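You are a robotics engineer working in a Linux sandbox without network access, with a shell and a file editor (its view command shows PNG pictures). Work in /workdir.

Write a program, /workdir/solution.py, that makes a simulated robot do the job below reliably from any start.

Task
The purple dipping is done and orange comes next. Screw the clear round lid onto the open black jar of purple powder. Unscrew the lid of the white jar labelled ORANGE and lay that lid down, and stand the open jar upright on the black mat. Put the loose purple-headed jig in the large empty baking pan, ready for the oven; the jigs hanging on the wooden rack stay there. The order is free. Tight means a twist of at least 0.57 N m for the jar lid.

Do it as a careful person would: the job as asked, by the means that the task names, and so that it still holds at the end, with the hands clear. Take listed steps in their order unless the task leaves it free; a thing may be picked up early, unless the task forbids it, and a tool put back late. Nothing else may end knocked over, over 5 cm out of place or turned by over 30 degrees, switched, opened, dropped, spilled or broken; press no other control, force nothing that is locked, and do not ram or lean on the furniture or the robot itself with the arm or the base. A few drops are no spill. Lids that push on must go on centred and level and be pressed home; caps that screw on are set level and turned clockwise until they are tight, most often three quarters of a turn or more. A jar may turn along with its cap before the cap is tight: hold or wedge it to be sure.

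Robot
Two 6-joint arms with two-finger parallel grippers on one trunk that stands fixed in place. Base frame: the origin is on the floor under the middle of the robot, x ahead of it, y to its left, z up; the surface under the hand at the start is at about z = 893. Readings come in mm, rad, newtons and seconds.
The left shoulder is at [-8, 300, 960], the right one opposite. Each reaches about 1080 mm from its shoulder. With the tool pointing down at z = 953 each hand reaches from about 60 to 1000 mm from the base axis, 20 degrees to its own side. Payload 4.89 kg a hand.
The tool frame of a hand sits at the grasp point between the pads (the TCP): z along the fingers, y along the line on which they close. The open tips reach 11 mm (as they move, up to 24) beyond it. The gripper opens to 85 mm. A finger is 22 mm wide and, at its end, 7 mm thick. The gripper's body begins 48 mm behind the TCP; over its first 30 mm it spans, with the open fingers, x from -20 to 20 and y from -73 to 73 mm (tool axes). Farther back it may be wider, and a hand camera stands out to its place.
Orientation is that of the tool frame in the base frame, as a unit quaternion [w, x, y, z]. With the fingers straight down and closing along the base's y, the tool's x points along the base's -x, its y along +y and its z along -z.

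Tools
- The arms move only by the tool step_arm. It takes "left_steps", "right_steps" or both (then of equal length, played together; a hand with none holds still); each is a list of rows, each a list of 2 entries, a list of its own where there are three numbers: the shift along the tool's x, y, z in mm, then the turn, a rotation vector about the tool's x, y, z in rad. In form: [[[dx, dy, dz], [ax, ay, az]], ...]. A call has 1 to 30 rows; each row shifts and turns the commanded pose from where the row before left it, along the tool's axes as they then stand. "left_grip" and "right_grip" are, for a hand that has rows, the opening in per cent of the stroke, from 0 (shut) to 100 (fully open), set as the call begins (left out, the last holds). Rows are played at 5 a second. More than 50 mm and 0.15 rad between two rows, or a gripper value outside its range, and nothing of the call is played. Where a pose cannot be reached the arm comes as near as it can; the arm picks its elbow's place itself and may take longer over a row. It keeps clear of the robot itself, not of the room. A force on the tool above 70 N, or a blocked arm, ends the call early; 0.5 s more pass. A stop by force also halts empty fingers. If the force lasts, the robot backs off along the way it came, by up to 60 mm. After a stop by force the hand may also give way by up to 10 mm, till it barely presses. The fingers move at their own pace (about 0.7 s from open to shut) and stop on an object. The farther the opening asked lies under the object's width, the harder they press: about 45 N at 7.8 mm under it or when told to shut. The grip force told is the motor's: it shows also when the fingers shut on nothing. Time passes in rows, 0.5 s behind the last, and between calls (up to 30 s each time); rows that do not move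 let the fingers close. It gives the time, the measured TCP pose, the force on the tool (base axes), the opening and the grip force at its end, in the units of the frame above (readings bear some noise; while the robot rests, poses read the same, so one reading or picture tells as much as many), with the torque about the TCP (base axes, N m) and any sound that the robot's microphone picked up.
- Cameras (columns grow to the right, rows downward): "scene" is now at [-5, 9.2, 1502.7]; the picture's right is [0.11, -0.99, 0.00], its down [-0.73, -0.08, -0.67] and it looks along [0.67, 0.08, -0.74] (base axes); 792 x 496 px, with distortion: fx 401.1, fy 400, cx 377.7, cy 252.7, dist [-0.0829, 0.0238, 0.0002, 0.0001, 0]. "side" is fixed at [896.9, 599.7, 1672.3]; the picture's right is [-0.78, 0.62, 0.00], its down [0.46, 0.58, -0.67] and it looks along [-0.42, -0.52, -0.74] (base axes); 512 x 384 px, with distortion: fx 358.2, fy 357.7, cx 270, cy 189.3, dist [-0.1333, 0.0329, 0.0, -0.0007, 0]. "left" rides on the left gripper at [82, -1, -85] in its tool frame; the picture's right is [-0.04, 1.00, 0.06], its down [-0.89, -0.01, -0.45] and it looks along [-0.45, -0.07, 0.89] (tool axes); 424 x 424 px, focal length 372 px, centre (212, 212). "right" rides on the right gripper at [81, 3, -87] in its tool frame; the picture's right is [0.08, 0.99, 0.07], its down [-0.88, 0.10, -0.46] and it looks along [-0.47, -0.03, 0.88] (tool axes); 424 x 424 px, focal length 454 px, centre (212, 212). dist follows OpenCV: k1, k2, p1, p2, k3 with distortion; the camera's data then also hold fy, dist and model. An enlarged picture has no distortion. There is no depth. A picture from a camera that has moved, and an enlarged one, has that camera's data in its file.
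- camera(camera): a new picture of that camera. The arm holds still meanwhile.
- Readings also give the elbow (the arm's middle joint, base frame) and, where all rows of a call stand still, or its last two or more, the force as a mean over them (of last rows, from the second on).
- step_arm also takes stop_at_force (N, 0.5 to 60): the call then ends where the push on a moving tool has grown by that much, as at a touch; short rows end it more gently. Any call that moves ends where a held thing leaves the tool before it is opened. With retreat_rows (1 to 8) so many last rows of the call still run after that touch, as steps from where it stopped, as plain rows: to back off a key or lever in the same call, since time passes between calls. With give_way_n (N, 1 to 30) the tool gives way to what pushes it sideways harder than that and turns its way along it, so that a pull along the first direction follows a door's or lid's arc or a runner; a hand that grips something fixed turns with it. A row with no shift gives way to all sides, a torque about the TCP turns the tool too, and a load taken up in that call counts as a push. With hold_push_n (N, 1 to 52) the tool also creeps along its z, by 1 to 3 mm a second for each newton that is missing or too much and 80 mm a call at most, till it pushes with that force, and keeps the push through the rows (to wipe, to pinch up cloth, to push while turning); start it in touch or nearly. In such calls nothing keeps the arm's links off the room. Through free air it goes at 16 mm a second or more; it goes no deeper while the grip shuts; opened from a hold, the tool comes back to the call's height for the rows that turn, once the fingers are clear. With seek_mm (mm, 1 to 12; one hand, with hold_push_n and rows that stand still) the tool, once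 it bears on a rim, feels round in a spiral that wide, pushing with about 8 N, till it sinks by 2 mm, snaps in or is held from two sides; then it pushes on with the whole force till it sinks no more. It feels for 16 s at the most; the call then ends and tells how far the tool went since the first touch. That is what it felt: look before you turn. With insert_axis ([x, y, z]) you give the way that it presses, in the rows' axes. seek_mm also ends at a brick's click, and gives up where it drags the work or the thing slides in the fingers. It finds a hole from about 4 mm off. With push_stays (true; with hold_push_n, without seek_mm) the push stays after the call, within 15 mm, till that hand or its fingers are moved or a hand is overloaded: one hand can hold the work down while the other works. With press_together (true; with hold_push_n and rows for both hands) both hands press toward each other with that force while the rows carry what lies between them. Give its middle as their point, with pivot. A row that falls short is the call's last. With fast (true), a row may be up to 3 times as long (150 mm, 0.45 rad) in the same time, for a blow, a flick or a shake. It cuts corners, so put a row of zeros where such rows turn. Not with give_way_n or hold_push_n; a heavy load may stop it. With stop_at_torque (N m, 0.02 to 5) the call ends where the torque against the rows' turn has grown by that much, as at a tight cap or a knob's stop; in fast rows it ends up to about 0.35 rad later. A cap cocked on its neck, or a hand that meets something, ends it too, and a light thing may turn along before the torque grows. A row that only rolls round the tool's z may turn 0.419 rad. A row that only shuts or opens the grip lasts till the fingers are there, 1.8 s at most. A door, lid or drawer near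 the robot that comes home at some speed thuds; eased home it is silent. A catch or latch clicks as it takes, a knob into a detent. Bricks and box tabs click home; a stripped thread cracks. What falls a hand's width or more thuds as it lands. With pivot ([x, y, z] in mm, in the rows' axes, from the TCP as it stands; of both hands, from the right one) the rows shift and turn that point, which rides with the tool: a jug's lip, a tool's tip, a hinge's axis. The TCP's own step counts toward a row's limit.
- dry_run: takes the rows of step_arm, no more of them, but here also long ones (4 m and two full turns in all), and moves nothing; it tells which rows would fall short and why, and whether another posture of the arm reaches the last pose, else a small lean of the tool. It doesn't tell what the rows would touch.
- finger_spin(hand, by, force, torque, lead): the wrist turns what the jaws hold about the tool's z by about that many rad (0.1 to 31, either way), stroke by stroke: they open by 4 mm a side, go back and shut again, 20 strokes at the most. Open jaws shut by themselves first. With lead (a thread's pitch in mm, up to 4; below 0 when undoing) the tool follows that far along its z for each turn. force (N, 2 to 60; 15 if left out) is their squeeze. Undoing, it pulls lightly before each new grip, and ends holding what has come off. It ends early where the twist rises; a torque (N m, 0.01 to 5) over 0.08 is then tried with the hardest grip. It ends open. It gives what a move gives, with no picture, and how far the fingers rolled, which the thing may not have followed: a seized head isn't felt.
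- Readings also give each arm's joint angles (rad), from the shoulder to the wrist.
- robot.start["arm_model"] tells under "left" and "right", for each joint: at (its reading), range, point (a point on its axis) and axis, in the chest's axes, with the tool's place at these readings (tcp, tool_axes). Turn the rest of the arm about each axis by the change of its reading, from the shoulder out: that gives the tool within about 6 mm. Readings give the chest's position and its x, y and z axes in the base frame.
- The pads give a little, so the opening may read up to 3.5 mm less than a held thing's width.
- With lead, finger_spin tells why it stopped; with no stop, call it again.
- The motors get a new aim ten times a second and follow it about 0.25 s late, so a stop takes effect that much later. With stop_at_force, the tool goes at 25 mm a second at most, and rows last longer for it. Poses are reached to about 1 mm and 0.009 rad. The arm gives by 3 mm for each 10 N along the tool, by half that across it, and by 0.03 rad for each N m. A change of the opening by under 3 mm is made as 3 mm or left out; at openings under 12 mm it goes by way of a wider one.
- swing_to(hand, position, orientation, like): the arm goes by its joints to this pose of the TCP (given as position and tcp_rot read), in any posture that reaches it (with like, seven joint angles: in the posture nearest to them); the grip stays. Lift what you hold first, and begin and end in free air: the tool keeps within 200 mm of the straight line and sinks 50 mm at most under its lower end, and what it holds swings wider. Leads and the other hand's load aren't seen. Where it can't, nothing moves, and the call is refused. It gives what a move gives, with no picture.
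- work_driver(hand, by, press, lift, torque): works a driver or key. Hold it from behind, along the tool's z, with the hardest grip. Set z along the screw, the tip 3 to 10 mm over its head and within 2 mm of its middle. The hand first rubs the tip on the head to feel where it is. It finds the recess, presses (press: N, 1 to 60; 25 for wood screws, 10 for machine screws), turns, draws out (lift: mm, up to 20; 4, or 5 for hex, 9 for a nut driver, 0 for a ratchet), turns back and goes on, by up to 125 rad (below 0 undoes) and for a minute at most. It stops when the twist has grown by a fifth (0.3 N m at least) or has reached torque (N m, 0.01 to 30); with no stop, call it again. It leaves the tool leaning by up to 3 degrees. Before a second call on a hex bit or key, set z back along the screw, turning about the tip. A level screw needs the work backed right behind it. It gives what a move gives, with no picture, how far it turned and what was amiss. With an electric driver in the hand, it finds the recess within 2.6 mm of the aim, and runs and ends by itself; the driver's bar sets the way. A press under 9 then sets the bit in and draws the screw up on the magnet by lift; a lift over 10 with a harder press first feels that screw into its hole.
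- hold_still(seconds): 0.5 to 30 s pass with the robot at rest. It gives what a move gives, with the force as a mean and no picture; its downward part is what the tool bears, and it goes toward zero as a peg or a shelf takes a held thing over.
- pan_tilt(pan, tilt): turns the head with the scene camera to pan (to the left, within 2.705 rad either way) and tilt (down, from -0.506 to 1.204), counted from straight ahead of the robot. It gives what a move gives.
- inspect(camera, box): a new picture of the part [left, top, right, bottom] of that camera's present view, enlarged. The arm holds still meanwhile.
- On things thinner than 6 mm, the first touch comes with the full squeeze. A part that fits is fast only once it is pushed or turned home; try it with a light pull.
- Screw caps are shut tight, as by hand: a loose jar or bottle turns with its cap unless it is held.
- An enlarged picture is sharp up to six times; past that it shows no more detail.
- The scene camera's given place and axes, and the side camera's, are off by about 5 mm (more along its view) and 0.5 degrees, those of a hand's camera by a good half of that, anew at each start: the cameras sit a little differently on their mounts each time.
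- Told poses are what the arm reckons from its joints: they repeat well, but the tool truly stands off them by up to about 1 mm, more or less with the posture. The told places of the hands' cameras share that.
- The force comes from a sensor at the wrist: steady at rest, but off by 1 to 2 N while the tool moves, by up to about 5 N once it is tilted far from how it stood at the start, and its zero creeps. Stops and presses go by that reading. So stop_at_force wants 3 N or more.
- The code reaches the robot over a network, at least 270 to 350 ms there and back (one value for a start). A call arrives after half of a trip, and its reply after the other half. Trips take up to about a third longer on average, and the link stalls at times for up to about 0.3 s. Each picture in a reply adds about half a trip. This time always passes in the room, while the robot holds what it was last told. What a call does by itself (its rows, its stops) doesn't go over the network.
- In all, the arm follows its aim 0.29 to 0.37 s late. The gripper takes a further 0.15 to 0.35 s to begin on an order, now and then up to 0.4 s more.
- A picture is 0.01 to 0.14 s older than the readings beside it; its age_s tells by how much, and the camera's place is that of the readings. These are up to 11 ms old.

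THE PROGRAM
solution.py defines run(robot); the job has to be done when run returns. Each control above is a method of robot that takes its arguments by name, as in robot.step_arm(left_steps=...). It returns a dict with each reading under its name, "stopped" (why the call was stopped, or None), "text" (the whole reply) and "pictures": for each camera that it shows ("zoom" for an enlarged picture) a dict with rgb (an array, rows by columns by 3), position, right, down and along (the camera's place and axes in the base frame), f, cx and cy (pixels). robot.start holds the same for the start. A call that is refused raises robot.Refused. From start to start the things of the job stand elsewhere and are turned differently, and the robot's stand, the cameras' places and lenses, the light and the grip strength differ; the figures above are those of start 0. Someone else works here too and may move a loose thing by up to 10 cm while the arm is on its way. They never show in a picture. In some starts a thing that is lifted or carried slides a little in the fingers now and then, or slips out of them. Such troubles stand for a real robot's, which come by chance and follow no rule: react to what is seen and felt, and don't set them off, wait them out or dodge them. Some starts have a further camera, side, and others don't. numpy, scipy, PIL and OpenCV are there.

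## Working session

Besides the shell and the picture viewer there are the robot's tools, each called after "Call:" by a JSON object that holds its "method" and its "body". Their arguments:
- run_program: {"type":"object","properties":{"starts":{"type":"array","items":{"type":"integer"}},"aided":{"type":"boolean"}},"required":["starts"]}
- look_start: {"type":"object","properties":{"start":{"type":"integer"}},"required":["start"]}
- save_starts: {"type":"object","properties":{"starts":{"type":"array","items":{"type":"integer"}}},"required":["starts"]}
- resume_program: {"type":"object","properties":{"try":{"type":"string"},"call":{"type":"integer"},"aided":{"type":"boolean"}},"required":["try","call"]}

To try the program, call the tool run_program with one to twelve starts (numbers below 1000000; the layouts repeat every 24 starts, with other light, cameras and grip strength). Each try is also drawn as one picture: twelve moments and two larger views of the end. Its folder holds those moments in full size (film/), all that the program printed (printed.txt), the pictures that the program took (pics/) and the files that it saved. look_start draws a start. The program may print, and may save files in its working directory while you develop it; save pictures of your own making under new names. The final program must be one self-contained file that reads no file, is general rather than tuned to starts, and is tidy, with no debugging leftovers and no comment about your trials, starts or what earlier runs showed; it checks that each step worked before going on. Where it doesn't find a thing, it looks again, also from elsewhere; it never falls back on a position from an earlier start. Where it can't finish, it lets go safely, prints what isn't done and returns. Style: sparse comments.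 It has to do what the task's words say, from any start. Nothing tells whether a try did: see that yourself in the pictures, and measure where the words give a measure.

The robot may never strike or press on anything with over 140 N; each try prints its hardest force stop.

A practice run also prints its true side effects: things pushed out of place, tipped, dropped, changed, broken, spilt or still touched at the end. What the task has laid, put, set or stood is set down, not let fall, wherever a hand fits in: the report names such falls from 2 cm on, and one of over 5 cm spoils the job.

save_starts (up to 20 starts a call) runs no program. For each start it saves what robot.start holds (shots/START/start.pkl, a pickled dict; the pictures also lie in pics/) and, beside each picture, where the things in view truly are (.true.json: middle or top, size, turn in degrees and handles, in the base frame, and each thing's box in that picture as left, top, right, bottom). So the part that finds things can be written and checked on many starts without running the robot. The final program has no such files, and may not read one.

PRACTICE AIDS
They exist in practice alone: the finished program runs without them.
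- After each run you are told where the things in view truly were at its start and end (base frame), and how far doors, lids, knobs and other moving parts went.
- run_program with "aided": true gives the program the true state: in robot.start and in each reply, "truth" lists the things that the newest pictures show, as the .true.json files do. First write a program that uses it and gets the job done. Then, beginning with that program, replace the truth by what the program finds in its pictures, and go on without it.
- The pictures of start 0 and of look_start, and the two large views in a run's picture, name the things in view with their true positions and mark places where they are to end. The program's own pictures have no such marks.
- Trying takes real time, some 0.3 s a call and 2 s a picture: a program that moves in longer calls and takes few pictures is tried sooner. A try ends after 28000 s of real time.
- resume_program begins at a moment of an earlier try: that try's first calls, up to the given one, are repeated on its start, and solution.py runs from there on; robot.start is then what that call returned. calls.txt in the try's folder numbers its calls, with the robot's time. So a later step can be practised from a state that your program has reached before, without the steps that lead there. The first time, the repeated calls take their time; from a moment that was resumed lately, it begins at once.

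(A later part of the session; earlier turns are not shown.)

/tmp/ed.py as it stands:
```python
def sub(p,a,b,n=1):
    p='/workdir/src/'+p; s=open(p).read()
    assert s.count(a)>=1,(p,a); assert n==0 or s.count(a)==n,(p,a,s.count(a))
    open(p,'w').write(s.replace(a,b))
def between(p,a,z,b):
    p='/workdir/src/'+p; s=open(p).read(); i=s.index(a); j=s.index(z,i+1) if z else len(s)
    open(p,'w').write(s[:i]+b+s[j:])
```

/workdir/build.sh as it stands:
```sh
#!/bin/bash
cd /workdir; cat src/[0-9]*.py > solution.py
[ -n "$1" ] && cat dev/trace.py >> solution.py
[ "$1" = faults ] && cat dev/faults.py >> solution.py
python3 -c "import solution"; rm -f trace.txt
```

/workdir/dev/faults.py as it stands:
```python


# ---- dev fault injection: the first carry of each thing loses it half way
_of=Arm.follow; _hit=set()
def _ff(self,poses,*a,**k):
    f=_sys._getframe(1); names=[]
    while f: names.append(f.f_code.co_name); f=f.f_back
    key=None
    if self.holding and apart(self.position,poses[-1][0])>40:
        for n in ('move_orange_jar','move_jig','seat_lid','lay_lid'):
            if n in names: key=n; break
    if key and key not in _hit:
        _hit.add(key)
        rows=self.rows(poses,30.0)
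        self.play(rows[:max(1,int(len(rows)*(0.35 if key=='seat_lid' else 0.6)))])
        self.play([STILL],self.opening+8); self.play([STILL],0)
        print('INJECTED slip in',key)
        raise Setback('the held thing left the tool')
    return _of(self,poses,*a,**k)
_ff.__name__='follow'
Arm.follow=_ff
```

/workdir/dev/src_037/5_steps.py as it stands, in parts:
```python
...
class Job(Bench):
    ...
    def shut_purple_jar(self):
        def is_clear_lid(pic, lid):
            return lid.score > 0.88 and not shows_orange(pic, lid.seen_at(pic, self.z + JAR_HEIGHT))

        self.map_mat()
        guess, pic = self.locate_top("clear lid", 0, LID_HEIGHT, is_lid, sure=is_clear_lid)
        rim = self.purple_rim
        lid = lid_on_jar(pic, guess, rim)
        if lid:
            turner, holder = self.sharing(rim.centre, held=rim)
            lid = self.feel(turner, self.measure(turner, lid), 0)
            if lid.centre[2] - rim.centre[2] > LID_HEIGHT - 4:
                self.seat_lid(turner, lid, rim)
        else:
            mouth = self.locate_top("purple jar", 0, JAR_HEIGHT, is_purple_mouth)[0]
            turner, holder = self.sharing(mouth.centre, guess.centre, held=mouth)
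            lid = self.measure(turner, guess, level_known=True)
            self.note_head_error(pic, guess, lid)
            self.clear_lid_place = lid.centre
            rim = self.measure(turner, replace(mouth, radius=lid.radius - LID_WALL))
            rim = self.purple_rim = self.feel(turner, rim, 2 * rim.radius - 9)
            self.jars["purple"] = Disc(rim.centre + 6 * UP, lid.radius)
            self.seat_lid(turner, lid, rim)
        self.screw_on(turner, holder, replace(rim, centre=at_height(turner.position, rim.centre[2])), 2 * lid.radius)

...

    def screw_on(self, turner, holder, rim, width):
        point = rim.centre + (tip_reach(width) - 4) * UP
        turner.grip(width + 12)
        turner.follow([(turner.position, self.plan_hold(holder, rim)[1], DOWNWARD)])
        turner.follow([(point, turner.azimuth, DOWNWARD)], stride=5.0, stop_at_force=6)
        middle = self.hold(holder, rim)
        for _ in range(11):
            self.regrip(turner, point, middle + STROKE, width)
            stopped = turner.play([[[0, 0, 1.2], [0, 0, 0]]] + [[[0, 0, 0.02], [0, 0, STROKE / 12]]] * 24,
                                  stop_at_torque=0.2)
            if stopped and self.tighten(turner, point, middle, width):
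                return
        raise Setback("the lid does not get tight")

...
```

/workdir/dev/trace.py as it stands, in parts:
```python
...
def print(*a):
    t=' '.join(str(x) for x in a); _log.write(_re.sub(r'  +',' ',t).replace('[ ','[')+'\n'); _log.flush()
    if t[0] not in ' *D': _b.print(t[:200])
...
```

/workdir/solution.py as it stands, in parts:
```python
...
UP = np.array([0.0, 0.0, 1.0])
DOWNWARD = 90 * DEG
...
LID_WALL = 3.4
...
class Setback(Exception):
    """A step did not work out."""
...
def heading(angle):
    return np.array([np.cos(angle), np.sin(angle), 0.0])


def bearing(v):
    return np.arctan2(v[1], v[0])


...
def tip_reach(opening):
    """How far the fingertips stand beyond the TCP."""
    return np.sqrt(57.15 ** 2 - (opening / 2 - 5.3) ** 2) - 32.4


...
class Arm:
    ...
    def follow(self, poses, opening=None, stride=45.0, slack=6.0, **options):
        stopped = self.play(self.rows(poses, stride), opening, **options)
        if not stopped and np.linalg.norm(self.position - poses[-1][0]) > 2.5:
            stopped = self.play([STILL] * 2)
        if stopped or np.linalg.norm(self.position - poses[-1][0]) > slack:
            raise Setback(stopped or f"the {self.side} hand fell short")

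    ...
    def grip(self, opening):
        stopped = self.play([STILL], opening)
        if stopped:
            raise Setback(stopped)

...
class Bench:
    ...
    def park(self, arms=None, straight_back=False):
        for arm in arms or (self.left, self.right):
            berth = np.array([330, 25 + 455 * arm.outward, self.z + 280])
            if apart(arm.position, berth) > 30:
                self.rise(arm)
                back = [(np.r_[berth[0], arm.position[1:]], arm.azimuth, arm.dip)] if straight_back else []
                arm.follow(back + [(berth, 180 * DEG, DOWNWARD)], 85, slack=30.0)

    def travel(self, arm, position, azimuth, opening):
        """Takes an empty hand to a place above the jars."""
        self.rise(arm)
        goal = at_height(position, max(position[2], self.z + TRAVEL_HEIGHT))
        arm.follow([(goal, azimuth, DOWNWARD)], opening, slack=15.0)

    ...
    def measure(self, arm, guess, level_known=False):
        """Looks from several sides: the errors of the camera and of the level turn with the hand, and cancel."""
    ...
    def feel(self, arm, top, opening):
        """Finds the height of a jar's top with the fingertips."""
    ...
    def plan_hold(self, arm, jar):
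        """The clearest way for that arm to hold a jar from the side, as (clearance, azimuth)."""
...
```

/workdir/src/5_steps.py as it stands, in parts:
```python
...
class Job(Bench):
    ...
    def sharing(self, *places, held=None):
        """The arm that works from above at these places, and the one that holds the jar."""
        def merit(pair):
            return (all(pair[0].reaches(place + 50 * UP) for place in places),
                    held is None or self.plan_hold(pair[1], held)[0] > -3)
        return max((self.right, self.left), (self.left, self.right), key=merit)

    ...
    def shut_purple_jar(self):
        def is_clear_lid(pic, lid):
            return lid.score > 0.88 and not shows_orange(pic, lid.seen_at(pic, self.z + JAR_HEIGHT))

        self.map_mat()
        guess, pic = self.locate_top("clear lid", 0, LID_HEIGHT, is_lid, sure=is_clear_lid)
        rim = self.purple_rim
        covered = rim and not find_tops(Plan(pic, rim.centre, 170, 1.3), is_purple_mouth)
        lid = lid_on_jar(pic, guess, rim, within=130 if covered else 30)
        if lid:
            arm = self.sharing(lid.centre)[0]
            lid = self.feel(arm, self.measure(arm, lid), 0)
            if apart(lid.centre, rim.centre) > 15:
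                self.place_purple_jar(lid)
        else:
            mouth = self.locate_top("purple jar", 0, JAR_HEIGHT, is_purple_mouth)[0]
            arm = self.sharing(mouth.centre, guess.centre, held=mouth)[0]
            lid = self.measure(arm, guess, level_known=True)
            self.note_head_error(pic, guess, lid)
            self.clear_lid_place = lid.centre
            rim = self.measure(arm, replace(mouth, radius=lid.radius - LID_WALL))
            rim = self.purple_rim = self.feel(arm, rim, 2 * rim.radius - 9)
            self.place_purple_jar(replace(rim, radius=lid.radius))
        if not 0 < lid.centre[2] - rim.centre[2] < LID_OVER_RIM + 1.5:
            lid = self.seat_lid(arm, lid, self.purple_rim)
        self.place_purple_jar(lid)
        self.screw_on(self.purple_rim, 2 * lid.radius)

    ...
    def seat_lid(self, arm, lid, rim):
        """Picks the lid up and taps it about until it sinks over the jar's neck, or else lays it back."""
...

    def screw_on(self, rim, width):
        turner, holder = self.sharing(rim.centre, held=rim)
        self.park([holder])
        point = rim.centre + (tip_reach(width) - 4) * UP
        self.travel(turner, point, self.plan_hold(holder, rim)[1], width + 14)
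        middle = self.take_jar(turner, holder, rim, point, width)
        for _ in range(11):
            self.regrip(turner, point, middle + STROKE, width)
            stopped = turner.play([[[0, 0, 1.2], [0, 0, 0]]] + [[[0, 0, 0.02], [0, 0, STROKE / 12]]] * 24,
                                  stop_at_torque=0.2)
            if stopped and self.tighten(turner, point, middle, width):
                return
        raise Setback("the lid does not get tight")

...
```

```bash
cd /workdir && python3 - <<'E'
import sys
sys.path.insert(0,'dev')
from ed import sub
sub('5_steps.py','''            arm = self.sharing(lid.centre)[0]
            lid = self.feel(arm, self.measure(arm, lid), 0)
''','''            turner, holder = self.sharing(lid.centre, held=lid)
            lid = self.feel(turner, self.measure(turner, lid), 0)
''')
sub('5_steps.py','''            arm = self.sharing(mouth.centre, guess.centre, held=mouth)[0]
            lid = self.measure(arm, guess, level_known=True)
''','''            turner, holder = self.sharing(mouth.centre, guess.centre, held=mouth)
            lid = self.measure(turner, guess, level_known=True)
''')
sub('5_steps.py','''            rim = self.measure(arm, replace(mouth, radius=lid.radius - LID_WALL))
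            rim = self.purple_rim = self.feel(arm, rim, 2 * rim.radius - 9)
''','''            rim = self.measure(turner, replace(mouth, radius=lid.radius - LID_WALL))
            rim = self.purple_rim = self.feel(turner, rim, 2 * rim.radius - 9)
''')
sub('5_steps.py','''            lid = self.seat_lid(arm, lid, self.purple_rim)''','''            lid = self.seat_lid(turner, lid, self.purple_rim)''')
sub('5_steps.py','''self.screw_on(self.purple_rim, 2 * lid.radius)''','''self.screw_on(turner, holder, self.purple_rim, 2 * lid.radius)''')
sub('5_steps.py','''    def screw_on(self, rim, width):
        turner, holder = self.sharing(rim.centre, held=rim)
        self.park([holder])
        point = rim.centre + (tip_reach(width) - 4) * UP
        self.travel(turner, point, self.plan_hold(holder, rim)[1], width + 14)
''','''    def screw_on(self, turner, holder, rim, width):
        point = rim.centre + (tip_reach(width) - 4) * UP
''')
E
cat > dev/faults3.py <<'E'


# ---- dev fault injection: after seating, the jar is shoved with its lid on, and the step starts again
_so=Job.screw_on; _n=[0]
def _screw(self,turner,holder,rim,width):
    _n[0]+=1
    if _n[0]>2: return _so(self,turner,holder,rim,width)
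    d=(12,55)[_n[0]-1]; az=turner.azimuth
    p=rim.centre+(tip_reach(width)-4)*UP
    v=self.clear_lid_place-rim.centre; v=d*heading(bearing(v))
    turner.follow([(p+22*UP,az,DOWNWARD)],width+14); turner.follow([(p,az,DOWNWARD)],stride=5.0)
    turner.grip(0); turner.follow([(p+v,az,DOWNWARD)],stride=3.0); turner.grip(width+14)
    raise Setback('INJECTED shove of %d mm'%d)
Job.screw_on=_screw
Job.open_orange_jar=Job.check_orange_jar=Job.put_jig_in_pan=lambda self: None
E
./build.sh dev && cat dev/faults3.py >> solution.py && python3 -c "import solution" && rm -f trace.txt && sed -n '/def shut_purple_jar/,/def tighten/p' src/5_steps.py
```

```text
    def shut_purple_jar(self):
        def is_clear_lid(pic, lid):
            return lid.score > 0.88 and not shows_orange(pic, lid.seen_at(pic, self.z + JAR_HEIGHT))

        self.map_mat()
        guess, pic = self.locate_top("clear lid", 0, LID_HEIGHT, is_lid, sure=is_clear_lid)
        rim = self.purple_rim
        covered = rim and not find_tops(Plan(pic, rim.centre, 170, 1.3), is_purple_mouth)
        lid = lid_on_jar(pic, guess, rim, within=130 if covered else 30)
        if lid:
            turner, holder = self.sharing(lid.centre, held=lid)
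            lid = self.feel(turner, self.measure(turner, lid), 0)
            if apart(lid.centre, rim.centre) > 15:
                self.place_purple_jar(lid)
        else:
            mouth = self.locate_top("purple jar", 0, JAR_HEIGHT, is_purple_mouth)[0]
            turner, holder = self.sharing(mouth.centre, guess.centre, held=mouth)
            lid = self.measure(turner, guess, level_known=True)
            self.note_head_error(pic, guess, lid)
            self.clear_lid_place = lid.centre
            rim = self.measure(turner, replace(mouth, radius=lid.radius - LID_WALL))
            rim = self.purple_rim = self.feel(turner, rim, 2 * rim.radius - 9)
            self.place_purple_jar(replace(rim, radius=lid.radius))
        if not 0 < lid.centre[2] - rim.centre[2] < LID_OVER_RIM + 1.5:
            lid = self.seat_lid(turner, lid, self.purple_rim)
        self.place_purple_jar(lid)
        self.screw_on(turner, holder, self.purple_rim, 2 * lid.radius)

    def place_purple_jar(self, lid):
        """Notes that the jar stands under that lid."""
        self.purple_rim = replace(self.purple_rim, centre=at_height(lid.centre, self.purple_rim.centre[2]))
        self.jars["purple"] = Disc(self.purple_rim.centre + LID_OVER_RIM * UP, lid.radius)

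    def seat_lid(self, arm, lid, rim):
        """Picks the lid up and taps it about until it sinks over the jar's neck, or else lays it back."""
        hang, before = self.pick_lid(arm, lid)
        across = heading(arm.azimuth)
        on_rim = rim.centre + hang * UP + across * ((arm.position - lid.centre) @ across)
        arm.follow([arm.at_level(on_rim[2] + 14)], stride=20.0)
        arm.follow([(on_rim + 14 * UP, arm.azimuth, DOWNWARD)], stride=20.0)
        points = on_rim + np.mgrid[-5:5.1:0.2, -5:5.1:0.2, 0:1].reshape(3, -1).T
        chance = (1 + apart(points, on_rim) ** 2) ** -2
        for _ in range(25):
            point, z = points[chance.argmax()], min(arm.position[2] + 4, on_rim[2] + 14)
            arm.follow([arm.at_level(z), (at_height(point, z), arm.azimuth, DOWNWARD)], stride=2.0)
            arm.touch(point, 16, 14)
            slid = slide(before, arm.picture(), lid)
            sunk = on_rim[2] - arm.position[2] - slid
            if arm.holding and 3.3 < sunk < 10:
                arm.grip(arm.opening + 12)
                arm.follow([arm.at_level(arm.position[2] + 12)], stride=3.0)
                seated = self.sight(arm, Disc(rim.centre + LID_OVER_RIM * UP, lid.radius), arm.azimuth)
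                return replace(seated, radius=lid.radius)
            if not (arm.holding and -6 < sunk < 10 and abs(slid) < 8):
                break
            chance *= np.clip((apart(points, arm.position) / 0.7) ** 2, 0.2, 1)
        if arm.holding:
            self.leave_jar(arm, rim, self.clear_lid_place)
            self.lay_lid(arm, self.clear_lid_place, hang)
        raise Setback("the lid did not go over the neck")

    def screw_on(self, turner, holder, rim, width):
        point = rim.centre + (tip_reach(width) - 4) * UP
        middle = self.take_jar(turner, holder, rim, point, width)
        for _ in range(11):
            self.regrip(turner, point, middle + STROKE, width)
            stopped = turner.play([[[0, 0, 1.2], [0, 0, 0]]] + [[[0, 0, 0.02], [0, 0, STROKE / 12]]] * 24,
                                  stop_at_torque=0.2)
            if stopped and self.tighten(turner, point, middle, width):
                return
        raise Setback("the lid does not get tight")

    def tighten(self, arm, point, middle, width):
```

Call:
{"method": "run_program", "body": {"starts": [9557,1501,2502]}}

```text
start 9557: the program ran to its end; ended at 388 s after 160 calls; force stops 0; side effects: jar purple was pushed out of place; picture: runs/045_start9557/film.png
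truly, at the start (base frame, mm): powder paint jar middle [542.0, -119.0, 1023.0], turned 1.0 degrees; powder paint jar middle [630.0, -320.0, 1020.0], turned 166.0 degrees; black bench mat top [622.0, -27.0, 988.0], turned -177.0 degrees; freshly painted jig middle [734.0, -270.0, 990.0], turned -177.0 degrees; baking pan middle [532.0, 380.0, 994.0], turned 86.0 degrees; jar lid middle [503.0, 32.0, 993.0], turned -177.0 degrees; spare masking pin middle [526.0, -52.0, 989.0], turned -70.0 degrees; ball jig middle [613.0, 2.0, 991.0], turned -133.0 degrees; long tweezers middle [535.0, -224.0, 993.0], turned 7.0 degrees; tweezers leg middle [525.0, -233.0, 993.0], turned to -0.0 degrees (shut 0.0, open 4.0); bench mat middle [622.0, -29.0, 986.0], turned -177.0 degrees; ball jig middle [648.0, 6.0, 991.0], turned -171.0 degrees; spare masking pin middle [554.0, -165.0, 989.0], turned -91.0 degrees; spare masking pin middle [567.0, -206.0, 989.0], turned -94.0 degrees; jar lid middle [630.0, -320.0, 1053.0], turned 166.0 degrees; foam-lined jig box lid middle [711.0, 31.0, 1012.0], turned to -0.0 degrees (shut 0.0, open 150.0)
truly, at the end (base frame, mm): powder paint jar middle [527.0, -55.0, 1023.0], turned 1.0 degrees; powder paint jar middle [630.0, -320.0, 1020.0], turned 166.0 degrees; black bench mat top [622.0, -27.0, 988.0], turned -177.0 degrees; freshly painted jig middle [734.0, -270.0, 990.0], turned -177.0 degrees; baking pan middle [532.0, 380.0, 994.0], turned 86.0 degrees; forceps handle middle [524.0, 581.0, 987.0], turned to -0.0 degrees (shut 0.0, open 30.0); locking forceps middle [514.0, 609.0, 987.0], turned 164.0 degrees; jar lid middle [630.0, -320.0, 1053.0], turned 166.0 degrees; tweezers leg middle [525.0, -233.0, 993.0], turned to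 -0.0 degrees (shut 0.0, open 4.0); long tweezers middle [535.0, -224.0, 993.0], turned 7.0 degrees; spare masking pin middle [567.0, -206.0, 989.0], turned -94.0 degrees; jig with eyes middle [702.0, -635.0, 1369.0], turned 154.0 degrees; spare masking pin middle [554.0, -165.0, 989.0], turned -91.0 degrees
truly, parts that move: tweezers leg turns from 0 (shut) to 4 (open) degrees: -0 at the start, -0 to -0 on the way, -0 at the end; foam-lined jig box lid turns from 0 (shut) to 150 (open) degrees: -0 at the start, -0 to -0 on the way, -0 at the end; forceps handle turns from 0 (shut) to 30 (open) degrees: -0 at the start, -0 to -0 on the way, -0 at the end; flat parts box lid turns from 0 (shut) to 150 (open) degrees: -0 at the start, -0 to -0 on the way, -0 at the end
Setback in shut_purple_jar: INJECTED shove of 12 mm
Setback in shut_purple_jar: INJECTED shove of 55 mm
Setback in shut_purple_jar: there is no room to hold the jar
The purple jar is shut with 0.97 N m.

start 1501: the program ran to its end; ended at 391 s after 158 calls; force stops 0; side effects: jar purple was pushed out of place; picture: runs/045_start1501/film.png
truly, at the start (base frame, mm): powder paint jar middle [609.0, -56.0, 922.0], turned 45.0 degrees; powder paint jar middle [719.0, -268.0, 920.0], turned 176.0 degrees; black bench mat top [677.0, 14.0, 891.0], turned -174.0 degrees; freshly painted jig middle [789.0, -197.0, 893.0], turned -173.0 degrees; baking pan middle [572.0, 394.0, 896.0], turned 99.0 degrees; tweezers leg middle [602.0, -175.0, 896.0], turned to -0.0 degrees (shut 0.0, open 4.0); long tweezers middle [610.0, -166.0, 895.0], turned 10.0 degrees; jar lid middle [719.0, -268.0, 949.0], turned 176.0 degrees; jar lid middle [569.0, 60.0, 896.0], turned -174.0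 degrees; spare masking pin middle [638.0, -148.0, 892.0], turned -90.0 degrees; spare masking pin middle [624.0, -112.0, 892.0], turned -87.0 degrees; ball jig middle [668.0, 39.0, 894.0], turned -130.0 degrees; spare masking pin middle [594.0, -14.0, 892.0], turned -66.0 degrees; ball jig middle [699.0, 45.0, 894.0], turned -168.0 degrees; foam-lined jig box lid middle [753.0, 70.0, 913.0], turned to -0.0 degrees (shut 0.0, open 150.0); bench mat middle [677.0, 12.0, 889.0], turned -173.0 degrees
truly, at the end (base frame, mm): powder paint jar middle [587.0, 4.0, 922.0], turned 45.0 degrees; powder paint jar middle [719.0, -268.0, 920.0], turned 176.0 degrees; black bench mat top [677.0, 14.0, 891.0], turned -174.0 degrees; freshly painted jig middle [789.0, -197.0, 893.0], turned -173.0 degrees; baking pan middle [572.0, 394.0, 896.0], turned 99.0 degrees; fan switch middle [427.0, 665.0, 798.0], turned to -0.0 degrees (shut 0.0, open 50.0); locking forceps middle [590.0, 646.0, 890.0], turned -126.0 degrees; forceps handle middle [616.0, 646.0, 890.0], turned to -0.0 degrees (shut 0.0, open 30.0)
truly, parts that move: tweezers leg turns from 0 (shut) to 4 (open) degrees: -0 at the start, -0 to -0 on the way, -0 at the end; foam-lined jig box lid turns from 0 (shut) to 150 (open) degrees: -0 at the start, -0 to -0 on the way, -0 at the end; left oven door turns from 0 (shut) to 105 (open) degrees: 0 at the start, 0 to 0 on the way, 0 at the end; flat parts box lid turns from 0 (shut) to 150 (open) degrees: -0 at the start, -0 to -0 on the way, -0 at the end; fan switch turns from 0 (shut) to 50 (open) degrees: -0 at the start, -0 to -0 on the way, -0 at the end; forceps handle turns from 0 (shut) to 30 (open) degrees: -0 at the start, -0 to -0 on the way, -0 at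 the end
Setback in shut_purple_jar: INJECTED shove of 12 mm
Setback in shut_purple_jar: INJECTED shove of 55 mm
The purple jar is shut with 0.87 N m.

start 2502: the program ran to its end; ended at 309 s after 129 calls; force stops 0; side effects: jar purple was pushed out of place; picture: runs/045_start2502/film.png
truly, at the start (base frame, mm): powder paint jar middle [598.0, 161.0, 786.0], turned 92.0 degrees; powder paint jar middle [698.0, -222.0, 784.0], turned -167.0 degrees; black bench mat top [652.0, 37.0, 756.0], turned -174.0 degrees; freshly painted jig middle [760.0, -167.0, 758.0], turned -173.0 degrees; baking pan middle [538.0, 401.0, 760.0], turned -83.0 degrees; jar lid middle [548.0, 81.0, 760.0], turned -174.0 degrees; jar lid middle [698.0, -222.0, 812.0], turned -167.0 degrees; tweezers leg middle [580.0, -144.0, 760.0], turned to -0.0 degrees (shut 0.0, open 4.0); long tweezers middle [588.0, -135.0, 759.0], turned 10.0 degrees; ball jig middle [643.0, 61.0, 758.0], turned -130.0 degrees; foam-lined jig box lid middle [725.0, 90.0, 775.0], turned to -0.0 degrees (shut 0.0, open 150.0); ball jig middle [673.0, 66.0, 758.0], turned -168.0 degrees; hard foam pad middle [725.0, 94.0, 764.0], turned -173.0 degrees; foam-lined jig box middle [723.0, 111.0, 763.0], turned -173.0 degrees; spare masking pin middle [614.0, -118.0, 757.0], turned -90.0 degrees; spare masking pin middle [601.0, -84.0, 757.0], turned -88.0 degrees
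truly, at the end (base frame, mm): powder paint jar middle [562.0, 104.0, 786.0], turned 92.0 degrees; powder paint jar middle [698.0, -222.0, 784.0], turned -167.0 degrees; black bench mat top [652.0, 36.0, 756.0], turned -174.0 degrees; freshly painted jig middle [759.0, -167.0, 758.0], turned -173.0 degrees; baking pan middle [538.0, 401.0, 760.0], turned -83.0 degrees; forceps handle middle [552.0, 613.0, 755.0], turned to -0.0 degrees (shut 0.0, open 30.0); locking forceps middle [536.0, 632.0, 755.0], turned -176.0 degrees; jig with eyes middle [708.0, -578.0, 1047.0], turned 157.0 degrees; jig with eyes middle [689.0, -625.0, 1047.0], turned 157.0 degrees; fan switch middle [414.0, 660.0, 676.0], turned to -0.0 degrees (shut 0.0, open 50.0); wooden jig rack middle [692.0, -604.0, 967.0], turned -113.0 degrees; jig with eyes middle [750.0, -478.0, 1047.0], turned 157.0 degrees; fire extinguisher middle [504.0, -811.0, 965.0], turned -174.0 degrees
truly, parts that move: tweezers leg turns from 0 (shut) to 4 (open) degrees: -0 at the start, -0 to -0 on the way, -0 at the end; foam-lined jig box lid turns from 0 (shut) to 150 (open) degrees: -0 at the start, -0 to -0 on the way, -0 at the end; flat parts box lid turns from 0 (shut) to 150 (open) degrees: -0 at the start, -0 to -0 on the way, -0 at the end; forceps handle turns from 0 (shut) to 30 (open) degrees: -0 at the start, -0 to -0 on the way, -0 at the end; fan switch turns from 0 (shut) to 50 (open) degrees: -0 at the start, -0 to -0 on the way, -0 at the end
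Setback in shut_purple_jar: INJECTED shove of 12 mm
Setback in shut_purple_jar: INJECTED shove of 55 mm
The purple jar is shut with 0.92 N m.
```

```bash
cd /workdir && for s in 9557 1501 2502; do echo == $s; grep -n -B1 -A0 "take_jar" runs/045_start$s/trace.txt | grep "\* " | head -1; grep "\* feel\|\* slide\|plan_hold\|Setback\|\* survey" runs/045_start$s/trace.txt | cut -c1-90; done; ./build.sh; awk 'length>120' solution.py | wc -l; wc -l solution.py; python3 -c "
s=[13594,14603,15612,16621,17630,18639,19648,20657,21666,22675,23684,24693]
print([x%24 for x in s])"
```

```text
== 9557
93-* feel Disc[526.5 -55.2 1062.8] r32.2 s0.00 
* survey None 986.10 Rect[634.6 -30.6 986.1] [375.9 467.1] 3 s0.64
* feel Disc[542.2 -119.6 1057.6] r30.7 s0.00 
* slide 0.0
Setback in shut_purple_jar: INJECTED shove of 12 mm
* feel Disc[539.8 -108.9 1062.9] r32.1 s0.00 
Setback in shut_purple_jar: INJECTED shove of 55 mm
* feel Disc[526.5 -55.2 1062.8] r32.2 s0.00 
* plan_hold -12.00 4.71 
Setback in shut_purple_jar: there is no room to hold the jar
* feel Disc[526.5 -55.1 1062.8] r32.2 s0.00 
* plan_hold 30 4.50 
== 1501
99-* feel Disc[587.2 4. 958.8] r29.9 s0.00 
* survey None 890.10 Rect[679.5 -4.8 890.1] [328.5 415.3] 6 s0.74
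* feel Disc[609.1 -56.4 953.7] r27.1 s0.00 
* slide 0.0
* slide 0.0
* slide 0.0
Setback in shut_purple_jar: INJECTED shove of 12 mm
* feel Disc[606.1 -46.9 958.7] r29.8 s0.00 
Setback in shut_purple_jar: INJECTED shove of 55 mm
* feel Disc[587.2 4. 958.8] r29.9 s0.00 
* plan_hold 29.15 4.61 
== 2502
85-* feel Disc[561.8 105. 820. ] r27.5 s0.00 
* survey None 754.90 Rect[648.4 32.9 754.9] [308.6 391.6] 6 s0.78
* feel Disc[598.1 160.6 816.1] r25.2 s0.00 
* slide 0.0
Setback in shut_purple_jar: INJECTED shove of 12 mm
* feel Disc[592.7 150.4 820.6] r28.0 s0.00 
Setback in shut_purple_jar: INJECTED shove of 55 mm
* feel Disc[561.8 105. 820. ] r27.5 s0.00 
* plan_hold 19.04 1.88 
0
1188 solution.py
[10, 11, 12, 13, 14, 15, 16, 17, 18, 19, 20, 21]
```

```bash
cd /workdir && for s in 9557 1501 2502; do grep -A8 "\* slide" runs/045_start$s/trace.txt | grep "\* sight"; done; md5sum solution.py; tail -5 solution.py
```

```text
* sight Disc[541.8 -119.8 1063.1] r33.3 s1.00 
* sight Disc[609.2 -57.1 959.2] r30.9 s1.00 
* sight Disc[598.4 159.8 821.6] r29.0 s1.00 
d970880420055f44666125e2c640e322  solution.py
    for step, tries, what in ((job.shut_purple_jar, 6, "screwing the clear lid onto the purple jar"),
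                              (job.open_orange_jar, 6, "unscrewing the orange jar's lid and laying it down"),
                              (job.check_orange_jar, 2, "standing the open orange jar on the mat"),
                              (job.put_jig_in_pan, 7, "putting the jig in the baking pan")):
        print(f"{'Done' if ready and attempt(step, tries) else 'Not done'}: {what}.")
```

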